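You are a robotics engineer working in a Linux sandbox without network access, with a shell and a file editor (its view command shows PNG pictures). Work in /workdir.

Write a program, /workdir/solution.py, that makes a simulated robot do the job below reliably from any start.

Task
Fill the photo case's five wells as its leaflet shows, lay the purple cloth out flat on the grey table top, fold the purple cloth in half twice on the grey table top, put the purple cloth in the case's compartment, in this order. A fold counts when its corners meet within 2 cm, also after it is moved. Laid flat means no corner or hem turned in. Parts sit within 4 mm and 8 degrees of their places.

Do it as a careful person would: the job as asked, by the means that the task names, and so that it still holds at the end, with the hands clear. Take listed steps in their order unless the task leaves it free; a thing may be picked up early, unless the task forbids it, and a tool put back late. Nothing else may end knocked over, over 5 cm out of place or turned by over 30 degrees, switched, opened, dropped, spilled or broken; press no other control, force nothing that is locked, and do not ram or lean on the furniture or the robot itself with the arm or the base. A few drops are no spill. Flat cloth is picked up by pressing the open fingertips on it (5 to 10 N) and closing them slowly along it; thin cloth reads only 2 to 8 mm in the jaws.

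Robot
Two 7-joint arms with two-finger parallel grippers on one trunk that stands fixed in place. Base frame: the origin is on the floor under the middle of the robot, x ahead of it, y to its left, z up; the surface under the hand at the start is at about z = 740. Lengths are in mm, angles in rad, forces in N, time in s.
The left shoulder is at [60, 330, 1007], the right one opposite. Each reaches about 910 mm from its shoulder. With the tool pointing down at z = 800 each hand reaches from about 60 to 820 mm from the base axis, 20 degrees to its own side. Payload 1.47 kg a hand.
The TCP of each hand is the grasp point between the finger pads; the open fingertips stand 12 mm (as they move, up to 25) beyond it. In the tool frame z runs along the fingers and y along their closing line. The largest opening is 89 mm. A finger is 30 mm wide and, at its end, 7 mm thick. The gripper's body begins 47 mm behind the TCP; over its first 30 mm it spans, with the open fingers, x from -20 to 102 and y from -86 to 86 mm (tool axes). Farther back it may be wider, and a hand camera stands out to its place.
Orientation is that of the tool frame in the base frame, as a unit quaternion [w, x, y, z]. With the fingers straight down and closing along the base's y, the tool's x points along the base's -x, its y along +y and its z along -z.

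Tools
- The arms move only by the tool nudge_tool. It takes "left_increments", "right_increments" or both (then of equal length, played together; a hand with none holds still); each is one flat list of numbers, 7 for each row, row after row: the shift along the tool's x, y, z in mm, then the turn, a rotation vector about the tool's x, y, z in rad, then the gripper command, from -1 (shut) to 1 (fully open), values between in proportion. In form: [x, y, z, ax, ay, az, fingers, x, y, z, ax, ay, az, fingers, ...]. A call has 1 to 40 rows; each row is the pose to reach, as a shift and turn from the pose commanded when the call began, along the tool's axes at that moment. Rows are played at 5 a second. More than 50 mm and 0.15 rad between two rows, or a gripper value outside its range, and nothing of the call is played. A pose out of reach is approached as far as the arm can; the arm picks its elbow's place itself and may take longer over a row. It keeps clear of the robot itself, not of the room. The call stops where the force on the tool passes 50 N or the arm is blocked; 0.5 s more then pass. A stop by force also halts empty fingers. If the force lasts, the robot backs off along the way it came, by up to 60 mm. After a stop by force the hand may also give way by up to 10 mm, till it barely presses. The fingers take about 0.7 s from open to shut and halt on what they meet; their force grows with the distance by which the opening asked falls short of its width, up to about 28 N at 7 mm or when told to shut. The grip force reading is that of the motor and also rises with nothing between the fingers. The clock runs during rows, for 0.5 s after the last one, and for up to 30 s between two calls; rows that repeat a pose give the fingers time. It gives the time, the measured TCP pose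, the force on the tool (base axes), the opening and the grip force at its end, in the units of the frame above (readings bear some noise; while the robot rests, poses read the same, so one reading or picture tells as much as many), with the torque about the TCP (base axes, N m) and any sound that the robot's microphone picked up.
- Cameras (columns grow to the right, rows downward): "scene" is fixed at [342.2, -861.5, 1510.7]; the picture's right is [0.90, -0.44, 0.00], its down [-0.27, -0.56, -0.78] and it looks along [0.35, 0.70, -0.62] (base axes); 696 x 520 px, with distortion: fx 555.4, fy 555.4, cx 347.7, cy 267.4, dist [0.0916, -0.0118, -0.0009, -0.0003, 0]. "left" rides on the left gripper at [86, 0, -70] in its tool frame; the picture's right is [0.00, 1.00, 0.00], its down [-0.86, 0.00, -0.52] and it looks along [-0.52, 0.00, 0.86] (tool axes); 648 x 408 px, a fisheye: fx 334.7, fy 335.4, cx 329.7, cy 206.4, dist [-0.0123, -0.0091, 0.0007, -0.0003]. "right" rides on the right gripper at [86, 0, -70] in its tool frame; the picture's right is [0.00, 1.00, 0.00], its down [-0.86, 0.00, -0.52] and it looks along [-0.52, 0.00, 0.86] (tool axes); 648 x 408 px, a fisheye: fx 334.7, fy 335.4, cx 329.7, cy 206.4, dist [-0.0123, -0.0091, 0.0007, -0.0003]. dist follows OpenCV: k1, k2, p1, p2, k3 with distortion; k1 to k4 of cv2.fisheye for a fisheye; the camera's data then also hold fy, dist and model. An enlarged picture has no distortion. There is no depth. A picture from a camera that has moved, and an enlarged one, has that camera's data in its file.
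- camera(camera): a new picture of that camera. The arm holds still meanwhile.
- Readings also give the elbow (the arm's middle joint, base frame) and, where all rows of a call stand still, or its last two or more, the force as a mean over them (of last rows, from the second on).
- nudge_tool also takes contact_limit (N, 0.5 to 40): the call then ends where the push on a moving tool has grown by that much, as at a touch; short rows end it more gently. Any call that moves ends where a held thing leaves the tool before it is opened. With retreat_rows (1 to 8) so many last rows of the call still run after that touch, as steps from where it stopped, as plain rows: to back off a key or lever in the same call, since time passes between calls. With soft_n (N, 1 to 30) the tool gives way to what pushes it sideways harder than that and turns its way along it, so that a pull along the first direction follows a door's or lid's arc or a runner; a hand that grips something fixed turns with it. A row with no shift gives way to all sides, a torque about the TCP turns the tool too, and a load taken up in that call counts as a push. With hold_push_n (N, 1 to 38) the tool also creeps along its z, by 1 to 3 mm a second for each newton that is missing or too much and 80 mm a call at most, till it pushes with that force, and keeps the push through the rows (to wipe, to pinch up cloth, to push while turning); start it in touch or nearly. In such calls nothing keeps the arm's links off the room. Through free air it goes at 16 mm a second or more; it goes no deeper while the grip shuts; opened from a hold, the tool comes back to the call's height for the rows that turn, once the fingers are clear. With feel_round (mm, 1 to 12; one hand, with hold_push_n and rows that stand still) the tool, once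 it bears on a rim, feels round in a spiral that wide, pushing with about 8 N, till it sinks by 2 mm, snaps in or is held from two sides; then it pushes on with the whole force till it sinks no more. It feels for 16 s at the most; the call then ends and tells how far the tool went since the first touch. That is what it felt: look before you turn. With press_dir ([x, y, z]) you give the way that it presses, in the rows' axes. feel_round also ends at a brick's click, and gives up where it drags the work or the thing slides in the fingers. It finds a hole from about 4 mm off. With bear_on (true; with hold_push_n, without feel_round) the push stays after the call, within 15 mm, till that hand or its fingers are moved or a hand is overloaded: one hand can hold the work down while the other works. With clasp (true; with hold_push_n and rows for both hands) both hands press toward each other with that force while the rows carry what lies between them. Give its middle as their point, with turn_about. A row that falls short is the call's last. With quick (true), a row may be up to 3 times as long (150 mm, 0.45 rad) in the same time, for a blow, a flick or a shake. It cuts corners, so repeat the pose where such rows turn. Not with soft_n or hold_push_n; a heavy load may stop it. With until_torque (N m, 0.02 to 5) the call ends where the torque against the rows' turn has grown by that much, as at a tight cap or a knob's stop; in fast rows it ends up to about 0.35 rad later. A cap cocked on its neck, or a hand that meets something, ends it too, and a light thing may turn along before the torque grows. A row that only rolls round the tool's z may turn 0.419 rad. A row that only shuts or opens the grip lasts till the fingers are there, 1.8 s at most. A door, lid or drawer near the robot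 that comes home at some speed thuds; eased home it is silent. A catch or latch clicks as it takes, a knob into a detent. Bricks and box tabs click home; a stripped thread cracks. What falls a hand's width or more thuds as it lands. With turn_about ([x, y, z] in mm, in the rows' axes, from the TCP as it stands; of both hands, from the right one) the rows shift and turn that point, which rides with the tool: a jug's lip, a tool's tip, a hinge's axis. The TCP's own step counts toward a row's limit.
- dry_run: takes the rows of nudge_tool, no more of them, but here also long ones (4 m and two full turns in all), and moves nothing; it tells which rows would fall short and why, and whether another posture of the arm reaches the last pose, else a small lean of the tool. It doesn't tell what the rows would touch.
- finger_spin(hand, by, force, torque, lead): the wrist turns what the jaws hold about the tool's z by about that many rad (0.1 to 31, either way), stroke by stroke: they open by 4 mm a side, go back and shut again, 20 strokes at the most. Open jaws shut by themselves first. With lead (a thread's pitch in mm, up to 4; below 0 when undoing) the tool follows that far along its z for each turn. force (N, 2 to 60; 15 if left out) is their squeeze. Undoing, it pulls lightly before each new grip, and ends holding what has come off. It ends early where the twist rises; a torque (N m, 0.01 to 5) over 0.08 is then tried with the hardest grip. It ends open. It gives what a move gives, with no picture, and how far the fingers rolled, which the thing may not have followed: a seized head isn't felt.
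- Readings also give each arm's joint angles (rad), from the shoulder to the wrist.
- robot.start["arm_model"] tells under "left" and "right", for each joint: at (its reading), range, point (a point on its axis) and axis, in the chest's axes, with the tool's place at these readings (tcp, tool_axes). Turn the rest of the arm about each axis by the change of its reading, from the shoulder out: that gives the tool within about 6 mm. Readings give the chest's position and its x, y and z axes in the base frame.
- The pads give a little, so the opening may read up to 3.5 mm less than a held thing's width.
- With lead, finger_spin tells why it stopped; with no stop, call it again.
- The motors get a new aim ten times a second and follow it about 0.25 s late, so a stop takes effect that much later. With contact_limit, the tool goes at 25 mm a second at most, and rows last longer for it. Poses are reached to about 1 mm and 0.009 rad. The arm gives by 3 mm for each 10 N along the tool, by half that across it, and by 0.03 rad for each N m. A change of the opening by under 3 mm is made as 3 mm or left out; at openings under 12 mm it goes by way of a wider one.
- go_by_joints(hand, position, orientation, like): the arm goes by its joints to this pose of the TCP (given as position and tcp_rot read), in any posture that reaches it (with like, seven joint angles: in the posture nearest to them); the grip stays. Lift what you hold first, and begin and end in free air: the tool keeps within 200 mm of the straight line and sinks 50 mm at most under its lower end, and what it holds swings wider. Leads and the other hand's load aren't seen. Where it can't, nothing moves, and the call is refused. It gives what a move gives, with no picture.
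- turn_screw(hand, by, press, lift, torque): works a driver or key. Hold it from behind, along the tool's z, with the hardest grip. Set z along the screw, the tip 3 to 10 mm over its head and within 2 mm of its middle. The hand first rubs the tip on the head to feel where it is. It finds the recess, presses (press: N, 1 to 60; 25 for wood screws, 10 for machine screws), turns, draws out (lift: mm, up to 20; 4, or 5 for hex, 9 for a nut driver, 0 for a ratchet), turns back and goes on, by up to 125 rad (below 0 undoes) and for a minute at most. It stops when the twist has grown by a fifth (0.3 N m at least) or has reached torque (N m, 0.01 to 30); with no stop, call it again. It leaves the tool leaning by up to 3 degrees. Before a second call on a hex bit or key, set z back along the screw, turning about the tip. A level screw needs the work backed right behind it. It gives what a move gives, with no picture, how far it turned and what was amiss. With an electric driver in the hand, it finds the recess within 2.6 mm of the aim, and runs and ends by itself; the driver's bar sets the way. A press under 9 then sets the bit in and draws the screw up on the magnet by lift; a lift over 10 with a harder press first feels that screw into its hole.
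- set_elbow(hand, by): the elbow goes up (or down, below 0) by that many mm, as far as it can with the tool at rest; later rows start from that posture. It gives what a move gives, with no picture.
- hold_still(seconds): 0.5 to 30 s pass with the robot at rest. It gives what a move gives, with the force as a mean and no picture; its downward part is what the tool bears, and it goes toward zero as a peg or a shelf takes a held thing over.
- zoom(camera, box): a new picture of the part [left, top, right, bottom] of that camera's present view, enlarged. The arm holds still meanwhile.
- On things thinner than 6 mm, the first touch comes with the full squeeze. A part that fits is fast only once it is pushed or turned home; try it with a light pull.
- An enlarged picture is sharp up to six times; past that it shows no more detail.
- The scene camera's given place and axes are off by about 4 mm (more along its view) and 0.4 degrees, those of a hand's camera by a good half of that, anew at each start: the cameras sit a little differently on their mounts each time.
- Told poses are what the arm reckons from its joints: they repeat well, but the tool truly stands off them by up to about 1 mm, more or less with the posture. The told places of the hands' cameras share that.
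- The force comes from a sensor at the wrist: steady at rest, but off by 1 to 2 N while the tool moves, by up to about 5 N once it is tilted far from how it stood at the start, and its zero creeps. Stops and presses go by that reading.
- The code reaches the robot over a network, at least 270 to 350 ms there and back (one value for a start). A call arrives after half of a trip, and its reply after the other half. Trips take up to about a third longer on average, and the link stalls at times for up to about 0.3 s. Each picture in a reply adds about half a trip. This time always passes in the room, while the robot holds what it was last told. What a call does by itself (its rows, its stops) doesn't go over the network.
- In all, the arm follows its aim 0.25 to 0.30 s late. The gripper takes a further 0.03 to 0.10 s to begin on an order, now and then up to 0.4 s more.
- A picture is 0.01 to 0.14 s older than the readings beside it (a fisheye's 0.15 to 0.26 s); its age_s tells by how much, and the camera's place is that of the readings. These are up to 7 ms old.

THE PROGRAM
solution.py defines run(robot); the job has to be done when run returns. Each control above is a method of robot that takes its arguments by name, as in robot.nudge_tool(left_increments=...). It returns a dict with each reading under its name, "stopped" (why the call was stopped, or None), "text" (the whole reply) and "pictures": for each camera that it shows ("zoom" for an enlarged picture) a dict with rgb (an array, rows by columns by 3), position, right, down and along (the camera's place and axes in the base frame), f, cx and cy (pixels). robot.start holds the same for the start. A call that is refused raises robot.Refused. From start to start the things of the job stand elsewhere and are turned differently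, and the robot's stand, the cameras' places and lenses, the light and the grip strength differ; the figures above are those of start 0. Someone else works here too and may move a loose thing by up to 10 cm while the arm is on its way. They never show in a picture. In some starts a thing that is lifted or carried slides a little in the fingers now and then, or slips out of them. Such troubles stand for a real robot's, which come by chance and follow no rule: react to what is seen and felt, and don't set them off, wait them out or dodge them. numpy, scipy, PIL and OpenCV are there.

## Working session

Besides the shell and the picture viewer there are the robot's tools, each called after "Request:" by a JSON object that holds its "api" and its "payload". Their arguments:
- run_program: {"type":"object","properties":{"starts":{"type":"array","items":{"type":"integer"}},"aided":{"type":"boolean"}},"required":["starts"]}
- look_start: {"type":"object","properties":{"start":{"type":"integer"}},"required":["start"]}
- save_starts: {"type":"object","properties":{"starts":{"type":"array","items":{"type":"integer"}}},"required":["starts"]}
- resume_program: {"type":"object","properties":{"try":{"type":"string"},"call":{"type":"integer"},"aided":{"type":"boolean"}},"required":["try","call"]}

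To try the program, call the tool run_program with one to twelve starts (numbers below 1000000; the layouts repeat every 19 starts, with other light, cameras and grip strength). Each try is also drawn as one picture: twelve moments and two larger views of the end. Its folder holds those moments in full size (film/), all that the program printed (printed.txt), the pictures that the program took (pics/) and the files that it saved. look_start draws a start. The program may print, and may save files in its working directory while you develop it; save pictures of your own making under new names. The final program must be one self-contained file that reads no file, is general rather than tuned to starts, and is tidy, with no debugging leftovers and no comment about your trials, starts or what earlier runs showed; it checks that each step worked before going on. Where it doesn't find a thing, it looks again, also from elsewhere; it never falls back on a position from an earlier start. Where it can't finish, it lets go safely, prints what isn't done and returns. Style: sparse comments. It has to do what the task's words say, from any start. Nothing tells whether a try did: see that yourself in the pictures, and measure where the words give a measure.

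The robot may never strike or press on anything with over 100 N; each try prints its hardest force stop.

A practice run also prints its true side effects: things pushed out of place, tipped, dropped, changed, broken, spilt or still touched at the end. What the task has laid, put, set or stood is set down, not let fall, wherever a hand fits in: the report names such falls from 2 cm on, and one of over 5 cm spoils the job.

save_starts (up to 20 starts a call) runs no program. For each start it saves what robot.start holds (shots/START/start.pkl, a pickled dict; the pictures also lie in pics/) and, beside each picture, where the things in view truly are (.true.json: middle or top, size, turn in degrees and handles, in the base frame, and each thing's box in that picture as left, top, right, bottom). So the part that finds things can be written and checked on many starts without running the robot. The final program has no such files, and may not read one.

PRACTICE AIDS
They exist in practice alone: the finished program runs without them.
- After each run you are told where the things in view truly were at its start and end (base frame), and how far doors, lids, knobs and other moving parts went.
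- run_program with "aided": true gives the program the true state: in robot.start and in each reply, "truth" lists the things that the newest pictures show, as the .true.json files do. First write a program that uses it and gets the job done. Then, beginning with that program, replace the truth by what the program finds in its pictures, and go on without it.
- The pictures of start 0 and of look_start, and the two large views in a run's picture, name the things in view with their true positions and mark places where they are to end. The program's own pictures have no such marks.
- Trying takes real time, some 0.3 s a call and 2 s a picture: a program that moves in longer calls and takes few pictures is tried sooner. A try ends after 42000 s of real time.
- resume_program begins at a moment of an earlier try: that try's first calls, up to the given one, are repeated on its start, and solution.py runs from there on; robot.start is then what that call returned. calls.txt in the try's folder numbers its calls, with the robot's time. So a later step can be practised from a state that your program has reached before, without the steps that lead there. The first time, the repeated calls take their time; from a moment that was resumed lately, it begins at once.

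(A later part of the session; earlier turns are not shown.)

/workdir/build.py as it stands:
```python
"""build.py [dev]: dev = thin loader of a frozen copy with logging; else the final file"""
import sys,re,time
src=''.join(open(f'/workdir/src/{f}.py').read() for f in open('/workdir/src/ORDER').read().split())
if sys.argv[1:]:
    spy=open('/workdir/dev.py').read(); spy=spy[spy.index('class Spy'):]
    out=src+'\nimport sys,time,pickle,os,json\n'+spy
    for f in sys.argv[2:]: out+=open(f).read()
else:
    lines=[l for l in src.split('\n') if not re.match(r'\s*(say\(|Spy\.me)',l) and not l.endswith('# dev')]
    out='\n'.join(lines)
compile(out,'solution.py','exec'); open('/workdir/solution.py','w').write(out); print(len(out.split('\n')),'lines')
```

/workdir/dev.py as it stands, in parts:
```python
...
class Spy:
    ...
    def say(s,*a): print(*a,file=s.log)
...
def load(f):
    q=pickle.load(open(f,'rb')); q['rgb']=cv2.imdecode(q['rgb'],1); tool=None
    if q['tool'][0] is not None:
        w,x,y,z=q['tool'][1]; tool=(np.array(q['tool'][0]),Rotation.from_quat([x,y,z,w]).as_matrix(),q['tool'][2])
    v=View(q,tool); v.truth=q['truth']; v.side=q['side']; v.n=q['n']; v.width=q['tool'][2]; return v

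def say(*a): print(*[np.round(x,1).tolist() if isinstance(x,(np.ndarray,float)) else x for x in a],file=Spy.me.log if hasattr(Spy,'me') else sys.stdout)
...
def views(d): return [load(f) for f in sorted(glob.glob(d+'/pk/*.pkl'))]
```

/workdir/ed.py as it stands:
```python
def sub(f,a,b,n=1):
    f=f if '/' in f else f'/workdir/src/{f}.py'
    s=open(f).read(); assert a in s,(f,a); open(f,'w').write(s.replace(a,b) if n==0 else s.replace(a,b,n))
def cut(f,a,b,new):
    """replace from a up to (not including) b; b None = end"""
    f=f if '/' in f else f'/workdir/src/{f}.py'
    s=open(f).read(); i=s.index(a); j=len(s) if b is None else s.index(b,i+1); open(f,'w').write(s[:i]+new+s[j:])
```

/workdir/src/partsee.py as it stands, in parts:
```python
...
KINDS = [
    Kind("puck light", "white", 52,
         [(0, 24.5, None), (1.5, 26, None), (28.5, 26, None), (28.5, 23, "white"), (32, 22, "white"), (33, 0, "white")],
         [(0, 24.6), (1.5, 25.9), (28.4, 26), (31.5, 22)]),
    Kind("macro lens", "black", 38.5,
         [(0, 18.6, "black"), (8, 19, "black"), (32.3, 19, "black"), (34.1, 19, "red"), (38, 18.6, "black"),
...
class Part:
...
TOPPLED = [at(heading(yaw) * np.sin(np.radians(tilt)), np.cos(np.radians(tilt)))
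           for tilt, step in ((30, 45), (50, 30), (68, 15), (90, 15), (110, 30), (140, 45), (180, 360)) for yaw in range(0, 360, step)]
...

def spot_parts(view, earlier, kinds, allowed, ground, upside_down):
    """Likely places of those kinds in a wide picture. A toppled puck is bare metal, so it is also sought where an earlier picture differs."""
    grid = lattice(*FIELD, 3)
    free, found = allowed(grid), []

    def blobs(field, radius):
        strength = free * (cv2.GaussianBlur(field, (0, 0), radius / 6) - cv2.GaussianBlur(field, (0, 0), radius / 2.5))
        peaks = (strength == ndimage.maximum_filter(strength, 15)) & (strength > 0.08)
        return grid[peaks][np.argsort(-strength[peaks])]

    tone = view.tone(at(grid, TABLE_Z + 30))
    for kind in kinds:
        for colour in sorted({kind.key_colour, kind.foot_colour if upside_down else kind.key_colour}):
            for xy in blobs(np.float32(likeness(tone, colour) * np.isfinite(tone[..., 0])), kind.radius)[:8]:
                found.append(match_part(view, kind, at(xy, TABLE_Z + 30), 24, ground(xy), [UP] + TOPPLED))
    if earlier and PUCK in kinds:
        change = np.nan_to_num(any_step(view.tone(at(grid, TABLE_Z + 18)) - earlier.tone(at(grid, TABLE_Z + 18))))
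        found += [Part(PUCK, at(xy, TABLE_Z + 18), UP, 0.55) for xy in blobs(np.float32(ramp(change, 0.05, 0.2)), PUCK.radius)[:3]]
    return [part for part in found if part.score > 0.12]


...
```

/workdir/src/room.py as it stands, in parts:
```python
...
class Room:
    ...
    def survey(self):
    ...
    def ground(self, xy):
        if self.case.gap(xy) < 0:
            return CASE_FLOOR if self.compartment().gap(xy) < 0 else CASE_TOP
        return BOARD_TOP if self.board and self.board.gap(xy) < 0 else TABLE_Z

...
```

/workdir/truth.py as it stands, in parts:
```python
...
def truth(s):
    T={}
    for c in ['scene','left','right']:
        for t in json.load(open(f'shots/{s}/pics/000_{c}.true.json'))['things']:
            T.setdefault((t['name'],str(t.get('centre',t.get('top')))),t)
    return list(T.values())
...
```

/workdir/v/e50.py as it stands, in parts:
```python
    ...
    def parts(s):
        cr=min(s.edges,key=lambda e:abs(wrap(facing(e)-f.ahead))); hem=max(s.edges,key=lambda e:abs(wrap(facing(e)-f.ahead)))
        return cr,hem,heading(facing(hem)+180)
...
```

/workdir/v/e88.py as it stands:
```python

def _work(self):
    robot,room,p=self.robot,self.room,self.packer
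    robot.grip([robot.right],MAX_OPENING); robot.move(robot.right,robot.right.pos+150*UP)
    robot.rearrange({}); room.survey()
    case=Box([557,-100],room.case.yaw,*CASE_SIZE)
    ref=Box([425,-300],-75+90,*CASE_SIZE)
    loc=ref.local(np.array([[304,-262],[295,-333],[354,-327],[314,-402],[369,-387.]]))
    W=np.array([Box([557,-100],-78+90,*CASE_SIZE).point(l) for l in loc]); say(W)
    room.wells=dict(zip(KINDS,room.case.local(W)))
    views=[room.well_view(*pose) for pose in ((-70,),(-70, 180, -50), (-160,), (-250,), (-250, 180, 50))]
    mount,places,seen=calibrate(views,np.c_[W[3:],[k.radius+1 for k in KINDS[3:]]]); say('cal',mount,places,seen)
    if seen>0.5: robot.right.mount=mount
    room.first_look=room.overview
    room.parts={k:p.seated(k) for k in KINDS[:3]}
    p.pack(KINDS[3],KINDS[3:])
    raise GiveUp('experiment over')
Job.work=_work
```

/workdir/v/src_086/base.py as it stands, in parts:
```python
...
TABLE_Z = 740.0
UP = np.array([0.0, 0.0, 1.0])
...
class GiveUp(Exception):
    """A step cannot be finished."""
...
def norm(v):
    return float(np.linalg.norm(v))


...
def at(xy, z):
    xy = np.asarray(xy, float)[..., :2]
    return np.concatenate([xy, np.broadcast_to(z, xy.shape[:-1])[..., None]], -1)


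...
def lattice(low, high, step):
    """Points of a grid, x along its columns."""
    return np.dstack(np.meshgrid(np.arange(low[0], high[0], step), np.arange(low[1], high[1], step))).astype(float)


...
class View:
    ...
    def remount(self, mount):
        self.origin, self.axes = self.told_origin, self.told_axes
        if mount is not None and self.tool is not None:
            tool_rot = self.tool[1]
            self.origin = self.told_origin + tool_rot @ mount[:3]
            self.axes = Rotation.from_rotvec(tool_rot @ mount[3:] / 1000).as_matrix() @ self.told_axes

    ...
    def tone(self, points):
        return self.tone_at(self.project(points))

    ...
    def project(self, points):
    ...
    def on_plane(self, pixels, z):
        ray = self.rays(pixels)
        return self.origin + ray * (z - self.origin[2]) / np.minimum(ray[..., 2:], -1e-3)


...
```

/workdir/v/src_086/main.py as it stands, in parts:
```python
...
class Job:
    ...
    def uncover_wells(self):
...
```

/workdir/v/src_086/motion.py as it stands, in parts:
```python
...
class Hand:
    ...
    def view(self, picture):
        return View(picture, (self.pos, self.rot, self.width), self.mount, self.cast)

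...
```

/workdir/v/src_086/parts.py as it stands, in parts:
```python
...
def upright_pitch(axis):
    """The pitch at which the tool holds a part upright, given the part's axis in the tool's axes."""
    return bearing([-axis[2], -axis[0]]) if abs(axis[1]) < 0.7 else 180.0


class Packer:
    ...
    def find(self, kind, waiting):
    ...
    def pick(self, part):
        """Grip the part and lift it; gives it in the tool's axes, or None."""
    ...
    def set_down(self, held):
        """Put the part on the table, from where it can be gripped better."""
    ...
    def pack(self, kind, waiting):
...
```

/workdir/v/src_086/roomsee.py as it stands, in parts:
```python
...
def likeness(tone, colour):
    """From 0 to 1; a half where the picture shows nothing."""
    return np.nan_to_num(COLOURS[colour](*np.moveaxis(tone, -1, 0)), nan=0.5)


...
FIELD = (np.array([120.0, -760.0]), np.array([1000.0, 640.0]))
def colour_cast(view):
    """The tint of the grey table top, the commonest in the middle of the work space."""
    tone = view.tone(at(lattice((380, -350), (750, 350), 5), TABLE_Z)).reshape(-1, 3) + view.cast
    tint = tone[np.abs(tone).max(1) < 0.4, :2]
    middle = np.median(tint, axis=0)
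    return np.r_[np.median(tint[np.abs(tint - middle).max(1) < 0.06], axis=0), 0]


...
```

```bash
cd /workdir && cp v/final_086.py solution.py; grep -v "^\[[0-9]*\] {" runs/088_start264/log.txt | cut -c1-200 | head -120; sed -n 1,40p src/roomsee.py
```

```text
[5] camera {camera: left} real=1.4/9
[6] camera {camera: right} real=1.0/10
  room [645.5, 40.0] [555.5, -100.3] 12.5 [455.3, 99.8]
[[438.2, -55.7], [425.5, -126.2], [484.7, -123.2], [440.8, -196.1], [496.5, -183.9]]
[8] zoom {camera: right, box: [196.0, 21.0, 463.0, 283.0]} real=0.9/13
[10] zoom {camera: right, box: [196.0, 20.0, 463.0, 282.0]} real=0.8/15
[12] zoom {camera: right, box: [196.0, 20.0, 463.0, 282.0]} real=0.7/18
[14] zoom {camera: right, box: [197.0, 20.0, 464.0, 283.0]} real=1.1/21
[16] zoom {camera: right, box: [198.0, 19.0, 464.0, 281.0]} real=0.8/23
cal [-1.8, -0.2, -1.4, 2.2, 2.6, 2.4] [[440.0, -197.8], [497.4, -185.1]] 1.0
[18] set_elbow {hand: right, by: 38.61271082409962} real=1.0/27 t=225.7 R[485.9,-223.3,1128.3] F[0.2,-0.1,-0.4] w88.9 q[1.1,-0.2,-0.8,1.8,0.1,1.5,-1.3]
[19] camera {camera: right} real=0.8/28
  spotted putty pot []
  spotted lens spray [([471.0, -343.0], 62)]
[21] camera {camera: right} real=1.0/31
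  spotted putty pot [([242.0, -330.0], 35), ([246.0, 186.0], 34), ([343.0, -375.0], 33), ([446.0, -260.0], 32), ([291.0, -333.0], 29), ([676.0, -202.0], 29), ([700.0, -390.0], 28), ([498.0, 20.0], 26)
  spotted lens spray [([472.0, -343.0], 61)]
[23] zoom {camera: right, box: [216.0, 44.0, 443.0, 267.0]} real=0.9/36
[25] zoom {camera: right, box: [215.0, 48.0, 441.0, 271.0]} real=0.7/39
  inspect putty pot [241.7, -330.2, 762.4] 0.0 0.0 [650.0, -269.0, 758.0]
[27] zoom {camera: right, box: [215.0, 48.0, 441.0, 271.0]} real=1.1/44
[29] zoom {camera: right, box: [216.0, 49.0, 441.0, 272.0]} real=0.7/47
  inspect putty pot [246.3, 186.1, 764.6] 0.0 0.0 [650.0, -269.0, 758.0]
[31] zoom {camera: right, box: [220.0, 50.0, 442.0, 269.0]} real=0.8/52
[33] zoom {camera: right, box: [217.0, 49.0, 442.0, 271.0]} real=0.7/55
  inspect putty pot [343.5, -375.5, 762.4] 0.0 0.0 [650.0, -269.0, 758.0]
[35] zoom {camera: right, box: [217.0, 47.0, 443.0, 271.0]} real=1.0/59
[37] zoom {camera: right, box: [216.0, 47.0, 443.0, 271.0]} real=0.7/61
  inspect putty pot [445.7, -259.6, 764.6] 0.0 0.0 [650.0, -269.0, 758.0]
[39] camera {camera: right} real=0.8/65
  spotted putty pot [([147.0, -476.0], 37), ([242.0, -448.0], 35), ([199.0, -465.0], 33), ([500.0, 16.0], 27), ([401.0, 190.0], 25), ([670.0, 204.0], 24), ([765.0, -460.0], 15), ([230.0, 172.0], 30)]
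  spotted lens spray [([473.0, -344.0], 55)]
[41] zoom {camera: right, box: [217.0, 46.0, 445.0, 270.0]} real=0.8/69
[43] zoom {camera: right, box: [217.0, 47.0, 443.0, 271.0]} real=0.9/72
  inspect putty pot [147.3, -476.0, 762.4] 0.0 0.0 [650.0, -269.0, 758.0]
[45] zoom {camera: right, box: [217.0, 48.0, 443.0, 271.0]} real=0.7/76
[47] zoom {camera: right, box: [216.0, 46.0, 442.0, 270.0]} real=0.8/78
  inspect putty pot [242.4, -447.9, 762.0] 0.0 0.0 [650.0, -269.0, 758.0]
[49] zoom {camera: right, box: [217.0, 48.0, 443.0, 271.0]} real=0.7/82
[51] zoom {camera: right, box: [217.0, 48.0, 443.0, 271.0]} real=0.7/85
  inspect putty pot [199.2, -464.9, 756.8] 0.0 0.0 [650.0, -269.0, 758.0]
[53] zoom {camera: right, box: [219.0, 45.0, 445.0, 268.0]} real=1.0/90
[55] zoom {camera: right, box: [214.0, 47.0, 440.0, 271.0]} real=0.8/93
  inspect putty pot [499.9, 15.9, 764.6] 0.0 0.0 [650.0, -269.0, 758.0]
[57] set_elbow {hand: right, by: 95.38792969052702} real=1.3/98 t=299.9 R[546.5,-21.4,1128.9] F[-0.2,0.3,0.0] w88.9 q[3.0,-0.3,-2.3,1.3,-0.0,1.4,-1.0]
[58] go_by_joints {hand: right, position: [546.3, -22.8, 1128.1], orientation: [np.float64(-0.09300395275198971), np.float64(0.7010297943994064), np.float64(0.7010297943994064), np.float64(0.092003910
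[59] camera {camera: right} real=0.8/101
  spotted putty pot [([759.0, -143.0], 37), ([243.0, -51.0], 37), ([242.0, -210.0], 36), ([240.0, 88.0], 35), ([238.0, 229.0], 32), ([726.0, -219.0], 30), ([755.0, -377.0], 28), ([340.0, -377.0], 39)]
  spotted lens spray [([470.0, -342.0], 70)]
[61] zoom {camera: right, box: [215.0, 47.0, 440.0, 270.0]} real=1.1/105
[63] zoom {camera: right, box: [216.0, 47.0, 443.0, 271.0]} real=0.7/108
  inspect putty pot [759.2, -143.4, 762.4] 0.0 0.0 [650.0, -269.0, 758.0]
[65] zoom {camera: right, box: [216.0, 45.0, 441.0, 267.0]} real=0.7/113
[67] zoom {camera: right, box: [217.0, 48.0, 443.0, 272.0]} real=0.8/115
  inspect putty pot [242.8, -51.4, 764.6] 0.0 0.0 [650.0, -269.0, 758.0]
[69] zoom {camera: right, box: [218.0, 48.0, 444.0, 271.0]} real=0.7/119
[71] zoom {camera: right, box: [216.0, 48.0, 442.0, 271.0]} real=0.9/122
  inspect putty pot [242.3, -209.6, 764.6] 0.0 0.0 [650.0, -269.0, 758.0]
[73] zoom {camera: right, box: [217.0, 48.0, 443.0, 271.0]} real=0.7/126
[75] zoom {camera: right, box: [216.0, 48.0, 442.0, 271.0]} real=0.8/128
  inspect putty pot [239.7, 87.5, 764.6] 0.0 0.0 [650.0, -269.0, 758.0]
[77] camera {camera: right} real=0.8/132
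  spotted putty pot [([725.0, 11.0], 31), ([492.0, -376.0], 28), ([276.0, 5.0], 27), ([303.0, -376.0], 27), ([673.0, -388.0], 25), ([235.0, -372.0], 22), ([130.0, -467.0], 33), ([448.0, -59.0], 26)]
  spotted lens spray [([469.0, -343.0], 64)]
[79] zoom {camera: right, box: [217.0, 51.0, 440.0, 272.0]} real=0.8/136
[81] zoom {camera: right, box: [216.0, 47.0, 442.0, 270.0]} real=0.9/139
  inspect putty pot [725.2, 10.9, 762.0] 0.0 0.0 [650.0, -269.0, 758.0]
[83] zoom {camera: right, box: [217.0, 47.0, 442.0, 270.0]} real=0.7/143
[85] zoom {camera: right, box: [217.0, 48.0, 443.0, 272.0]} real=0.8/146
  inspect putty pot [492.1, -375.5, 767.0] 0.0 0.0 [650.0, -269.0, 758.0]
[87] zoom {camera: right, box: [218.0, 47.0, 444.0, 271.0]} real=0.7/150
[89] zoom {camera: right, box: [216.0, 45.0, 443.0, 269.0]} real=0.7/153
  inspect putty pot [276.4, 4.7, 762.0] 0.0 0.0 [650.0, -269.0, 758.0]
[91] zoom {camera: right, box: [217.0, 48.0, 444.0, 273.0]} real=0.9/157
[93] zoom {camera: right, box: [217.0, 48.0, 442.0, 271.0]} real=0.8/160
  inspect putty pot [302.7, -376.0, 762.4] 0.0 0.0 [650.0, -269.0, 758.0]
[95] camera {camera: right} real=0.7/164
  spotted putty pot [([243.0, -482.0], 34), ([699.0, -389.0], 28), ([675.0, -202.0], 27), ([291.0, -333.0], 27), ([236.0, 7.0], 21), ([240.0, -332.0], 35), ([239.0, 172.0], 34), ([344.0, -375.0], 31)]
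  spotted lens spray [([472.0, -341.0], 62)]
[97] zoom {camera: right, box: [216.0, 45.0, 443.0, 270.0]} real=0.7/168
[99] zoom {camera: right, box: [216.0, 48.0, 442.0, 271.0]} real=0.6/170
  inspect putty pot [243.5, -482.4, 762.0] 0.0 0.0 [650.0, -269.0, 758.0]
[101] zoom {camera: right, box: [219.0, 48.0, 446.0, 272.0]} real=0.8/176
[103] zoom {camera: right, box: [216.0, 49.0, 441.0, 272.0]} real=0.7/178
  inspect putty pot [699.4, -389.2, 762.0] 0.0 0.0 [650.0, -269.0, 758.0]
[105] zoom {camera: right, box: [219.0, 48.0, 445.0, 271.0]} real=0.7/182
[107] zoom {camera: right, box: [217.0, 47.0, 443.0, 271.0]} real=0.7/184
  inspect putty pot [674.7, -201.7, 762.0] 0.0 0.0 [650.0, -269.0, 758.0]
[109] zoom {camera: right, box: [217.0, 48.0, 443.0, 271.0]} real=0.7/189
[111] zoom {camera: right, box: [216.0, 47.0, 442.0, 270.0]} real=0.7/191
  inspect putty pot [290.8, -333.3, 771.4] 0.0 0.0 [650.0, -269.0, 758.0]
[113] camera {camera: right} real=0.9/195
  spotted putty pot [([557.0, 191.0], 26), ([402.0, 190.0], 24), ([685.0, 207.0], 24), ([797.0, -473.0], 13), ([147.0, -476.0], 38), ([201.0, -464.0], 33), ([232.0, 177.0], 30), ([498.0, 18.0], 27)]
  spotted lens spray [([473.0, -344.0], 53)]
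STOPPED the putty pot was not found
END 0 409.8


# ---------------------------------------------------------------- colours and edges

def near(value, middle, half_width):
    return ramp(np.abs(value - middle), 1.5 * half_width, 0.5 * half_width)


COLOURS = {
    "orange": lambda rg, gb, light: ramp(rg + gb, 0.58, 0.7) * ramp(rg, 0.08, 0.16),
    "wood": lambda rg, gb, light: near(rg, 0.17, 0.08) * near(gb, 0.29, 0.13),
    "foam": lambda rg, gb, light: near(rg, 0, 0.08) * near(gb, -0.05, 0.08) * ramp(light, -0.15, -0.4),
    "purple": lambda rg, gb, light: ramp(gb, -0.12, -0.28) * ramp(rg, 0.02, 0.1),
    "sheen": lambda rg, gb, light: ramp(rg - gb, 0.13, 0.23) * ramp(rg, 0.01, 0.05) * ramp(gb, -0.03, -0.08),
    "lined": lambda *tone: np.maximum(COLOURS["orange"](*tone), 0.65 * COLOURS["purple"](*tone)),
    "red": lambda rg, gb, light: ramp(rg - gb, 0.1, 0.3),
    "green": lambda rg, gb, light: ramp(rg, -0.15, -0.35) * ramp(gb, 0.08, 0.22),
    "yellow": lambda rg, gb, light: ramp(gb - 2.2 * rg, -0.02, 0.15) * ramp(gb, 0.25, 0.5) * ramp(rg, -0.1, 0),
    "blue": lambda rg, gb, light: ramp(rg + gb, -0.06, -0.3) * ramp(rg, 0.0, -0.08),
    "black": lambda rg, gb, light: ramp(light, -0.45, -0.8) * ramp(rg - gb, 0.45, 0.3),
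    "white": lambda rg, gb, light: near(rg, 0.02, 0.08) * near(gb, 0.03, 0.12) * ramp(light, -0.5, 0.4),
    "cream": lambda rg, gb, light: near(rg, 0.04, 0.09) * near(gb, 0.08, 0.12) * ramp(light, -0.7, -0.1),
}


def likeness(tone, colour):
    """From 0 to 1; a half where the picture shows nothing."""
    return np.nan_to_num(COLOURS[colour](*np.moveaxis(tone, -1, 0)), nan=0.5)


def find_edges(view, points, outward, reach, contrast):
    """Pixels of the best edge within `reach` mm of each point, its normal in mm per pixel, and its sharpness."""
    pixels = view.project(points)
    tangent = view.project(points + outward) - pixels
    scale = view.focal[0] / np.linalg.norm(points - view.origin, axis=1)
    normals = unit(tangent)
    steps = np.linspace(-1, 1, 31)
    offsets = np.maximum(reach * scale, 3)[:, None] * steps
    probes = pixels[:, None] + normals[:, None] * offsets[..., None]
    gap = normals[:, None] * np.maximum(offsets[:, -1] / 12, 1.2)[:, None, None]
```

```bash
cd /workdir && cat > v/t26.py <<'E'
from dev import *
vs={v.n:v for v in views('runs/088_start264')}
cast=colour_cast(vs[6]); print(cast)
tiles=[]
for n in (6,19,21,39,59,77,95,113):
    v=vs[n]; v.cast=cast
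    q=pickle.load(open(f'runs/088_start264/pk/{n:03d}.pkl','rb')); im=cv2.imdecode(q['rgb'],1)[...,::-1]
    p=v.project(np.array([650,-269,776.])); 
    print(n,p.round(),v.tone(np.array([[650,-269,776.],[655,-264,776],[700,-269,740],[650,-320,740]])).round(2).tolist())
    t=cv2.getRectSubPix(np.ascontiguousarray(im),(110,110),tuple(map(float,p))); tiles.append(cv2.resize(t,None,fx=3,fy=3))
cv2.imwrite('v/pot.png',np.vstack([np.hstack(tiles[:4]),np.hstack(tiles[4:])]))
E
./py v/t26.py; grep -n -B2 -A14 "def tone" src/*.py; grep -n -A16 "def any_step\|def colour_cast" src/*.py
```

```text
[-0.05010025  0.00903989  0.        ]
6 [431. 199.] [[0.03999999910593033, 0.029999999329447746, 0.3799999952316284], [0.029999999329447746, 0.029999999329447746, 0.3799999952316284], [0.0, -0.0, -0.09000000357627869], [-0.0, 0.0, -0.07999999821186066]]
19 [445. 192.] [[0.03999999910593033, 0.029999999329447746, 0.4699999988079071], [0.029999999329447746, 0.019999999552965164, 0.47999998927116394], [0.0, -0.0, 0.05999999865889549], [0.009999999776482582, 0.0, -0.12999999523162842]]
21 [411.  28.] [[0.05000000074505806, -0.009999999776482582, 0.5], [0.05000000074505806, -0.009999999776482582, 0.5], [0.0, -0.0, 0.18000000715255737], [0.0, 0.0, 0.15000000596046448]]
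39 [184. 128.] [[0.05000000074505806, -0.009999999776482582, 0.5], [0.05000000074505806, -0.009999999776482582, 0.49000000953674316], [0.0, 0.0, 0.23000000417232513], [-0.0, 0.0, 0.12999999523162842]]
59 [395. 316.] [[0.03999999910593033, 0.05000000074505806, 0.3799999952316284], [0.05000000074505806, 0.05000000074505806, 0.3799999952316284], [0.009999999776482582, 0.019999999552965164, -0.09000000357627869], [0.009999999776482582, 0.009999999776482582, -0.03999999910593033]]
77 [445. 193.] [[0.029999999329447746, 0.029999999329447746, 0.44999998807907104], [0.029999999329447746, 0.029999999329447746, 0.4699999988079071], [0.0, 0.0, 0.05999999865889549], [0.0, 0.009999999776482582, -0.15000000596046448]]
95 [411.  27.] [[0.05000000074505806, -0.009999999776482582, 0.49000000953674316], [0.05000000074505806, -0.009999999776482582, 0.5], [0.009999999776482582, -0.0, 0.18000000715255737], [0.009999999776482582, 0.0, 0.14000000059604645]]
113 [184. 129.] [[0.05000000074505806, -0.009999999776482582, 0.5], [0.05000000074505806, -0.009999999776482582, 0.49000000953674316], [0.0, 0.0, 0.18000000715255737], [0.009999999776482582, 0.0, 0.07000000029802322]]
src/base.py-192-        return tone
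src/base.py-193-
src/base.py:194:    def tone_at(self, pixels):
src/base.py-195-        """Logs of red over green, green over blue and brightness; NaN outside the picture and on the gripper."""
src/base.py-196-        flat = np.asarray(pixels, np.float32).reshape(-1, 2)
src/base.py-197-        rows = np.zeros((len(flat) // 1024 + 1, 1024, 2), np.float32)
src/base.py-198-        rows.reshape(-1, 2)[:len(flat)] = np.clip(flat, -9, 9999)
src/base.py-199-        tone = cv2.remap(self.raw_tone, rows, None, cv2.INTER_LINEAR, borderValue=(np.nan,) * 3)
src/base.py-200-        return tone.reshape(-1, 3)[:len(flat)].reshape(np.shape(pixels)[:-1] + (3,)) - np.float32(self.cast)
src/base.py-201-
src/base.py:202:    def tone(self, points):
src/base.py-203-        return self.tone_at(self.project(points))
src/base.py-204-
src/base.py-205-    def _spread(self, theta):
src/base.py-206-        k, t2 = self.dist, theta * theta
src/base.py-207-        return 1 + t2 * (k[0] + t2 * (k[1] + t2 * (k[2] + t2 * k[3])))
src/base.py-208-
src/base.py-209-    def _distort(self, xy):
src/base.py-210-        k1, k2, p1, p2, k3 = self.dist
src/base.py-211-        x, y = xy[..., 0], xy[..., 1]
src/base.py-212-        r2 = np.minimum(x * x + y * y, 1.5)
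src/base.py-213-        gain = 1 + r2 * (k1 + r2 * (k2 + r2 * k3))
src/base.py-214-        return np.stack([x * gain + 2 * p1 * x * y + p2 * (r2 + 2 * x * x),
src/base.py-215-                         y * gain + p1 * (r2 + 2 * y * y) + 2 * p2 * x * y], -1)
src/base.py-216-
src/roomsee.py:49:def any_step(change):
src/roomsee.py-50-    return np.linalg.norm(change, axis=-1)
src/roomsee.py-51-
src/roomsee.py-52-
src/roomsee.py-53-def darker_inside(change):
src/roomsee.py-54-    return -change[..., 2]
src/roomsee.py-55-
src/roomsee.py-56-
src/roomsee.py-57-def warmer_inside(change):
src/roomsee.py-58-    return change[..., 0] + change[..., 1]
src/roomsee.py-59-
src/roomsee.py-60-
src/roomsee.py-61-def fit_edges(views, outline, guess, reaches, contrast, slack=None):
src/roomsee.py-62-    """Fit `outline(values, view) -> points, outward` to the pictures; also gives the share of it that was seen."""
src/roomsee.py-63-    values = guess = np.array(guess, float)
src/roomsee.py-64-    slack = np.full(len(guess), 1e3) if slack is None else np.array(slack, float)
src/roomsee.py-65-
--
src/roomsee.py:94:def colour_cast(view):
src/roomsee.py-95-    """The tint of the grey table top, the commonest in the middle of the work space."""
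src/roomsee.py-96-    tone = view.tone(at(lattice((380, -350), (750, 350), 5), TABLE_Z)).reshape(-1, 3) + view.cast
src/roomsee.py-97-    tint = tone[np.abs(tone).max(1) < 0.4, :2]
src/roomsee.py-98-    middle = np.median(tint, axis=0)
src/roomsee.py-99-    return np.r_[np.median(tint[np.abs(tint - middle).max(1) < 0.06], axis=0), 0]
src/roomsee.py-100-
src/roomsee.py-101-
src/roomsee.py-102-def find_table(left_view, right_view):
src/roomsee.py-103-    grid = lattice(*FIELD, 2)
src/roomsee.py-104-    left, right = (view.tone(at(grid, TABLE_Z)) for view in (left_view, right_view))
src/roomsee.py-105-    xs, ys = grid[0, :, 0], grid[:, 0, 1]
src/roomsee.py-106-    light = np.median(np.nan_to_num(np.where(ys[:, None] > 0, left[..., 2], right[..., 2]))[np.abs(ys) < 330], axis=0)
src/roomsee.py-107-    rise = np.exp(ndimage.minimum_filter1d(light, 13, origin=-6)[3:]) - np.exp(light[:-3])
src/roomsee.py-108-    front = xs[np.argmax(rise * (xs[:-3] < 480))] + 3
src/roomsee.py-109-    strip = (xs > front + 10) & (xs < front + 480)
src/roomsee.py-110-    wood = np.median(likeness(right[:, strip], "wood"), axis=1)
```

View /workdir/v/pot.png

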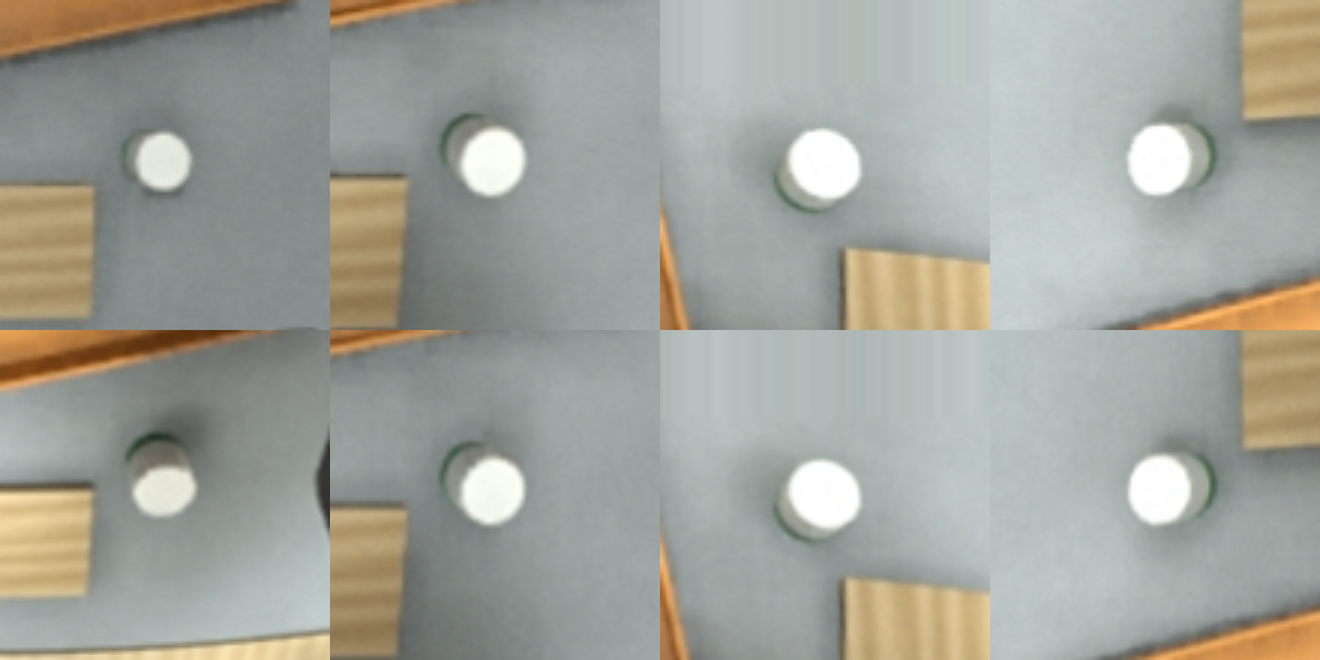

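```bash
cd /workdir && cp v/src_086/*.py src/ && grep -n -A3 "^def disc" src/*.py && cat > v/p99.py <<'E'
from ed import *
sub('partsee','''def spot_parts(view''','''def spot_pale_foot(view, kind, grid, free, ground):
    """Places where a part may stand on its head: pale discs of its width, with darker ground all round."""
    tone = view.tone(at(grid, TABLE_Z + kind.height))
    pale = cv2.blur(np.float32(likeness(tone, "white") * np.isfinite(tone[..., 0])), (3, 3))
    radii = np.linalg.norm(grid[:21, :21] - grid[10, 10], axis=-1) / kind.radius
    contrast = cv2.erode(pale, np.uint8(radii < 0.6)) - cv2.dilate(pale, np.uint8(np.abs(radii - 1.45) < 0.12))
    labels, count = ndimage.label(free & (contrast > 0.07))
    places = [grid[labels == label + 1].mean(0) for label in range(count)]
    feet = [view.on_plane(view.project(at(xy, TABLE_Z + kind.height)), ground(xy) + kind.height) for xy in places]
    return [Part(kind, foot - UP * kind.height / 2, -UP, 0.35) for foot in feet]


def spot_parts(view''')
sub('partsee','''[UP] + TOPPLED))
    if earlier''','''[UP] + TOPPLED))
        if kind.colours[0] == "cream":
            found += spot_pale_foot(view, kind, grid, free, ground)
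    if earlier''')
E
./py v/p99.py; cat > v/t27.py <<'E'
from dev import *
vs={v.n:v for v in views('runs/088_start264')}
cast=colour_cast(vs[6]); grid=lattice(*FIELD,3)
for n in (6,19,21,39,59,77,95,113):
    v=vs[n]; v.cast=cast; v.remount(np.array([-1.8, -0.2, -1.4, 2.2, 2.6, 2.4]))
    print(n,[p.centre.round().tolist() for p in spot_pale_foot(v,KINDS[3],grid,np.ones(grid.shape[:2],bool),lambda xy:740)])
for d in sorted(glob.glob('runs/0[78]*_start*/pk/003.pkl'))[:40]:
    try:
        v=load(d)
        if v.side!='right' or v.size[0]!=648: continue
        v.cast=colour_cast(v)
        print(d[5:18],[p.centre.round().tolist() for p in spot_pale_foot(v,KINDS[3],grid,np.ones(grid.shape[:2],bool),lambda xy:740)])
    except Exception as e: print(d,e)
E
timeout 60 ./py v/t27.py; python3 build.py dev v/e88.py
```

```text
src/base.py:256:def disc(radius):
src/base.py-257-    return cv2.getStructuringElement(cv2.MORPH_ELLIPSE, (2 * radius + 1, 2 * radius + 1))
6 [[647.0, -268.0, 758.0], [420.0, -127.0, 758.0]]
19 [[648.0, -269.0, 758.0], [423.0, -124.0, 758.0]]
21 [[650.0, -269.0, 758.0], [483.0, -120.0, 758.0]]
39 [[650.0, -270.0, 758.0]]
59 [[648.0, -269.0, 758.0], [122.0, 268.0, 758.0]]
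77 [[648.0, -269.0, 758.0], [423.0, -124.0, 758.0], [483.0, -121.0, 758.0]]
95 [[649.0, -269.0, 758.0], [483.0, -120.0, 758.0]]
113 [[650.0, -270.0, 758.0]]
072_start380/ [[121.0, -461.0, 758.0], [627.0, -394.0, 758.0]]
072_start383/ [[927.0, -562.0, 758.0], [123.0, -459.0, 758.0], [453.0, -403.0, 758.0], [345.0, -373.0, 758.0], [931.0, -317.0, 758.0], [454.0, -304.0, 758.0], [959.0, -192.0, 758.0]]
072_start385/ [[526.0, -384.0, 758.0], [874.0, -349.0, 758.0], [927.0, -232.0, 758.0]]
072_start390/ [[567.0, -442.0, 758.0], [985.0, -337.0, 758.0]]
072_start393/ [[520.0, -399.0, 758.0], [952.0, -302.0, 758.0], [963.0, -178.0, 758.0]]
072_start395/ [[528.0, -612.0, 758.0], [924.0, -568.0, 758.0], [123.0, -458.0, 758.0], [506.0, -393.0, 758.0], [956.0, -181.0, 758.0], [967.0, -51.0, 758.0]]
072_start396/ [[569.0, -392.0, 758.0], [912.0, -213.0, 758.0], [975.0, -89.0, 758.0], [999.0, -4.0, 758.0]]
072_start397/ [[120.0, -451.0, 758.0], [578.0, -288.0, 758.0], [443.0, -263.0, 758.0]]
072_start398/ [[673.0, -429.0, 758.0]]
079_start184/ [[518.0, -386.0, 758.0], [946.0, -290.0, 758.0], [958.0, -166.0, 758.0]]
079_start186/ [[924.0, -565.0, 758.0], [120.0, -457.0, 758.0], [506.0, -390.0, 758.0], [958.0, -178.0, 758.0], [969.0, -47.0, 758.0]]
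079_start187/ [[572.0, -390.0, 758.0], [912.0, -217.0, 758.0], [975.0, -95.0, 758.0], [999.0, -13.0, 758.0]]
079_start215/ [[123.0, -459.0, 758.0], [574.0, -426.0, 758.0], [944.0, -279.0, 758.0], [975.0, -154.0, 758.0]]
079_start217/ [[120.0, -463.0, 758.0], [627.0, -400.0, 758.0], [997.0, -311.0, 758.0], [328.0, 93.0, 758.0]]
079_start220/ [[580.0, -440.0, 758.0], [927.0, -244.0, 758.0], [993.0, -127.0, 758.0]]
079_start380/ [[121.0, -461.0, 758.0], [626.0, -393.0, 758.0]]
079_start396/ [[568.0, -392.0, 758.0], [912.0, -212.0, 758.0], [976.0, -88.0, 758.0], [999.0, -4.0, 758.0]]
079_start397/ [[579.0, -559.0, 758.0], [579.0, -288.0, 758.0], [443.0, -263.0, 758.0]]
079_start398/ [[673.0, -429.0, 758.0]]
081_start258/ [[580.0, -445.0, 758.0], [939.0, -240.0, 758.0], [996.0, -121.0, 758.0]]
082_start258/ [[580.0, -445.0, 758.0], [939.0, -240.0, 758.0], [996.0, -121.0, 758.0]]
083_start258/ []
084_start258/ []
2578 lines
```

Request:
{"api": "resume_program", "payload": {"try": "087_start264", "call": 105, "aided": true}}

```text
start 264: the program ran to its end; ended at 259 s after 36 calls; force stops 0; side effects: none; picture: runs/089_start264/film.png
truly, at the start (base frame, mm): orange photo case middle [557.0, -100.0, 753.0], turned -78.0 degrees; puck light middle [578.0, -294.0, 765.0], turned 83.0 degrees; macro lens middle [323.0, -325.0, 768.0], turned -90.0 degrees; ball head middle [387.0, -325.0, 777.0], turned -90.0 degrees; putty pot middle [442.0, -264.0, 756.0], turned -174.0 degrees; lens spray middle [472.0, -341.0, 780.0], turned -49.0 degrees; purple cloth middle [453.0, 97.0, 759.0], its own corners [[447.0, 213.0, 741.0], [514.0, 94.0, 742.0], [367.0, -1.0, 741.0], [404.0, 4.0, 796.0]], 22% lying open; grey table top top [648.0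, 40.0, 740.0], turned 90.0 degrees; case's compartment top [612.0, -88.0, 745.0], turned -78.0 degrees; narrow plywood board middle [455.0, -325.0, 744.0], turned -90.0 degrees
truly, at the end (base frame, mm): orange photo case middle [557.0, -100.0, 753.0], turned -78.0 degrees; puck light middle [438.0, -57.0, 768.0], turned 122.0 degrees; macro lens middle [426.0, -128.0, 771.0], turned -90.0 degrees; ball head middle [486.0, -124.0, 780.0], turned -71.0 degrees; putty pot middle [440.0, -197.0, 770.0], turned 5.0 degrees; lens spray middle [472.0, -341.0, 780.0], turned -49.0 degrees; purple cloth middle [453.0, 97.0, 759.0], its own corners [[447.0, 213.0, 741.0], [514.0, 94.0, 742.0], [367.0, 0.0, 741.0], [403.0, 4.0, 796.0]], 22% lying open; grey table top top [648.0, 40.0, 740.0], turned 90.0 degrees; case's compartment top [612.0, -88.0, 745.0], turned -78.0 degrees; narrow plywood board middle [455.0, -325.0, 744.0], turned -90.0 degrees; cross coupler middle [595.0, -485.0, 753.0], turned -45.0 degrees; teal gear motor middle [595.0, -586.0, 758.0], turned -90.0 degrees; nylon spacer middle [690.0, -480.0, 758.0], turned -90.0 degrees; nylon spacer middle [690.0, -510.0, 758.0], turned -90.0 degrees; brass thumb nut middle [690.0, -540.0, 754.0], turned -90.0 degrees; pin rack middle [690.0, -525.0, 747.0], turned -90.0 degrees
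Stopped: experiment over. Not done: fill the wells, lay the cloth flat, fold the cloth, fold the cloth again, put the cloth in the compartment.
```

```bash
cd /workdir && cp v/final_086.py solution.py; grep -v "^\[[0-9]*\] [{z]" runs/089_start264/log.txt | cut -c1-200 | head -80
```

```text
[5] camera {camera: left} real=0.9/9
[6] camera {camera: right} real=1.1/10
  room [645.5, 40.0] [555.4, -100.4] 12.5 [455.7, 99.8]
[[438.2, -55.7], [425.5, -126.2], [484.7, -123.2], [440.8, -196.1], [496.5, -183.9]]
cal [-1.5, -0.9, -1.1, 0.5, 1.1, 0.3] [[439.9, -198.0], [497.3, -185.2]] 1.0
[18] set_elbow {hand: right, by: 28.463917544923106} real=1.1/28 t=228.0 R[488.2,-223.6,1127.9] F[0.6,0.2,-0.1] w88.4 q[1.1,-0.2,-0.8,1.8,0.1,1.5,-1.3]
[19] camera {camera: right} real=0.7/29
  spotted putty pot [([706.0, -328.0], 72), ([427.0, -126.0], 35)]
  spotted lens spray [([471.0, -343.0], 65)]
  inspect putty pot [708.5, -330.0, 758.5] 0.1 90.1 [709.0, -329.0, 758.0]
  grasp [708.5, -330.0, 782.3] -135.0 0.0 23.1 51.7
  at grip [0.0, -0.3, -0.4] 80.5
  held [0.3, -0.1, 0.1] 0.2 84.1
  well [-1.0, -2.1]
  depth 0.1
STOPPED experiment over
END 0 259.1
```

```bash
cd /workdir && cat > v/t28.py <<'E'
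from dev import *
for r in ('088','089'):
    print([(v.n,v.truth.get('putty pot',{}).get('centre')) for v in views(f'runs/{r}_start264')[:9]])
E
./py v/t28.py; head -5 runs/088_start264/log.txt | cut -c1-200; head -5 runs/089_start264/log.txt | cut -c1-200; python3 build.py dev v/e88.py
```

```text
[(5, [650.0, -269.0, 758.0]), (6, [650.0, -269.0, 758.0]), (8, [650.0, -269.0, 758.0]), (10, [650.0, -269.0, 758.0]), (12, [650.0, -269.0, 758.0]), (14, [650.0, -269.0, 758.0]), (16, [650.0, -269.0, 758.0]), (19, [650.0, -269.0, 758.0]), (21, [650.0, -269.0, 758.0])]
[(5, [709.0, -329.0, 758.0]), (6, [709.0, -329.0, 758.0]), (8, [709.0, -329.0, 758.0]), (10, [709.0, -329.0, 758.0]), (12, [709.0, -329.0, 758.0]), (14, [709.0, -329.0, 758.0]), (16, [709.0, -329.0, 758.0]), (19, [709.0, -329.0, 758.0]), (21, [709.0, -329.0, 758.0])]
[1] {right: 2} real=1.0/1 t=194.1 R[686.8,-322.4,857.4] F[0.4,-0.5,-0.4] w88.9 q[0.6,0.6,-0.4,1.9,-1.4,0.9,2.4]
[2] {right: 5} real=1.5/2 t=195.9 R[686.7,-322.2,1007.2] F[0.2,-0.5,-0.8] w88.9 q[0.6,0.3,-0.4,1.9,-1.3,1.0,2.0]
[3] {left: 10, right: 10} real=1.8/4 t=198.8 L[370.3,430.3,1032.2] F[0.3,-0.3,-0.3] w88.9 q[0.3,-0.6,-0.5,2.3,-0.3,1.4,-1.8] R[370.0,-429.4,1032.1] F[0.1,-0.2,-0.1] w88.9 q[0.5,-0.7,-0.6,2.3,-0.4,1.4,
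[4] {left: 19, right: 19} real=2.8/7 t=203.4 L[479.8,278.9,1235.9] F[0.1,-0.2,-0.2] w88.9 q[0.4,-0.1,-0.4,1.4,0.3,1.8,-1.5] R[480.9,-276.1,1228.4] F[0.2,-0.1,-0.4] w88.9 q[1.7,-0.7,-1.1,1.4,-0.3,1.8,-
[5] camera {camera: left} real=1.4/9
[1] {right: 2} real=1.4/1 t=196.4 R[686.2,-323.5,812.7] F[0.2,-0.3,-0.4] w88.4 q[0.6,0.7,-0.4,1.8,-1.4,0.9,2.4]
[2] {right: 5} real=1.2/3 t=198.2 R[685.9,-322.9,962.8] F[0.3,0.0,-0.3] w88.4 q[0.6,0.4,-0.4,1.9,-1.3,0.9,2.1]
[3] {left: 10, right: 10} real=2.0/5 t=201.1 L[370.3,430.2,1031.9] F[0.2,-0.2,-0.1] w88.9 q[0.3,-0.6,-0.4,2.3,-0.3,1.4,-1.8] R[369.8,-429.7,1031.8] F[0.4,0.4,-0.3] w88.4 q[0.5,-0.7,-0.6,2.3,-0.4,1.4,1
[4] {left: 19, right: 19} real=3.4/8 t=205.7 L[479.3,278.6,1235.5] F[-0.1,-0.3,-0.1] w88.9 q[0.4,-0.1,-0.4,1.4,0.3,1.8,-1.5] R[480.5,-275.2,1228.4] F[0.4,0.3,-0.2] w88.4 q[1.7,-0.7,-1.1,1.4,-0.3,1.8,-
[5] camera {camera: left} real=0.9/9
2578 lines
```

Request:
{"api": "resume_program", "payload": {"try": "087_start264", "call": 108, "aided": true}}

```text
start 264: the program ran to its end; ended at 264 s after 35 calls; force stops 0; side effects: none; picture: runs/090_start264/film.png
truly, at the start (base frame, mm): orange photo case middle [557.0, -100.0, 753.0], turned -78.0 degrees; puck light middle [578.0, -294.0, 765.0], turned 83.0 degrees; macro lens middle [323.0, -325.0, 768.0], turned -90.0 degrees; ball head middle [387.0, -325.0, 777.0], turned -90.0 degrees; putty pot middle [442.0, -264.0, 756.0], turned -174.0 degrees; lens spray middle [472.0, -341.0, 780.0], turned -49.0 degrees; purple cloth middle [453.0, 97.0, 759.0], its own corners [[447.0, 213.0, 741.0], [514.0, 94.0, 742.0], [367.0, -1.0, 741.0], [404.0, 4.0, 796.0]], 22% lying open; grey table top top [648.0, 40.0, 740.0], turned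 90.0 degrees; case's compartment top [612.0, -88.0, 745.0], turned -78.0 degrees; narrow plywood board middle [455.0, -325.0, 744.0], turned -90.0 degrees
truly, at the end (base frame, mm): orange photo case middle [557.0, -100.0, 753.0], turned -78.0 degrees; puck light middle [438.0, -57.0, 768.0], turned 122.0 degrees; macro lens middle [426.0, -128.0, 771.0], turned -90.0 degrees; ball head middle [486.0, -124.0, 780.0], turned -71.0 degrees; putty pot middle [441.0, -197.0, 770.0], turned -6.0 degrees; lens spray middle [472.0, -341.0, 780.0], turned -49.0 degrees; purple cloth middle [453.0, 97.0, 759.0], its own corners [[447.0, 213.0, 741.0], [514.0, 94.0, 742.0], [367.0, 0.0, 741.0], [403.0, 4.0, 796.0]], 22% lying open; grey table top top [648.0, 40.0, 740.0], turned 90.0 degrees; case's compartment top [612.0, -88.0, 745.0], turned -78.0 degrees; narrow plywood board middle [455.0, -325.0, 744.0], turned -90.0 degrees; cross coupler middle [595.0, -485.0, 753.0], turned -45.0 degrees; teal gear motor middle [595.0, -586.0, 758.0], turned -90.0 degrees; nylon spacer middle [690.0, -480.0, 758.0], turned -90.0 degrees; nylon spacer middle [690.0, -510.0, 758.0], turned -90.0 degrees; brass thumb nut middle [690.0, -540.0, 754.0], turned -90.0 degrees; pin rack middle [690.0, -525.0, 747.0], turned -90.0 degrees
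Stopped: experiment over. Not done: fill the wells, lay the cloth flat, fold the cloth, fold the cloth again, put the cloth in the compartment.
```

```bash
cd /workdir && cp v/final_086.py solution.py; grep -v "^\[[0-9]*\] [{z]" runs/090_start264/log.txt | cut -c1-200 | head -80
```

```text
[5] camera {camera: left} real=0.9/7
[6] camera {camera: right} real=1.0/8
  room [645.5, 40.0] [555.5, -100.4] 12.5 [456.0, 100.7]
[[438.2, -55.7], [425.5, -126.2], [484.7, -123.2], [440.8, -196.1], [496.5, -183.9]]
cal [-1.5, -0.7, -1.1, 1.3, 1.3, 0.2] [[440.0, -198.1], [497.4, -185.3]] 1.0
[18] camera {camera: right} real=0.7/25
  spotted putty pot [([648.0, -316.0], 75), ([427.0, -126.0], 35)]
  spotted lens spray [([471.0, -343.0], 65)]
  inspect putty pot [648.6, -316.9, 758.9] 0.1 85.9 [649.0, -316.0, 758.0]
  grasp [648.5, -316.9, 782.6] -165.0 0.0 14.8 51.7
  at grip [-0.1, -0.2, -1.0] 89.6
  held [-0.7, 0.7, 1.0] 1.5 81.0
  well [-1.2, -2.3]
  depth 0.4
STOPPED experiment over
END 0 264.1
```

```bash
cd /workdir && cat > v/e91.py <<'E'

def _work(self):
    robot,room,p=self.robot,self.room,self.packer
    room.survey(); self.uncover_wells(); K=KINDS[3]
    part=p.find(K,KINDS)
    held=p.pick(Part(K,part.centre,-part.axis)); say('held',held and upright_pitch(held.axis))
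    if held: p.set_down(held)
    room.parts.pop(K,None); say('FORGOTTEN')
    p.pack(K,KINDS)
    raise GiveUp('experiment over')
Job.work=_work
E
python3 build.py dev v/e91.py
```

```text
2571 lines
```

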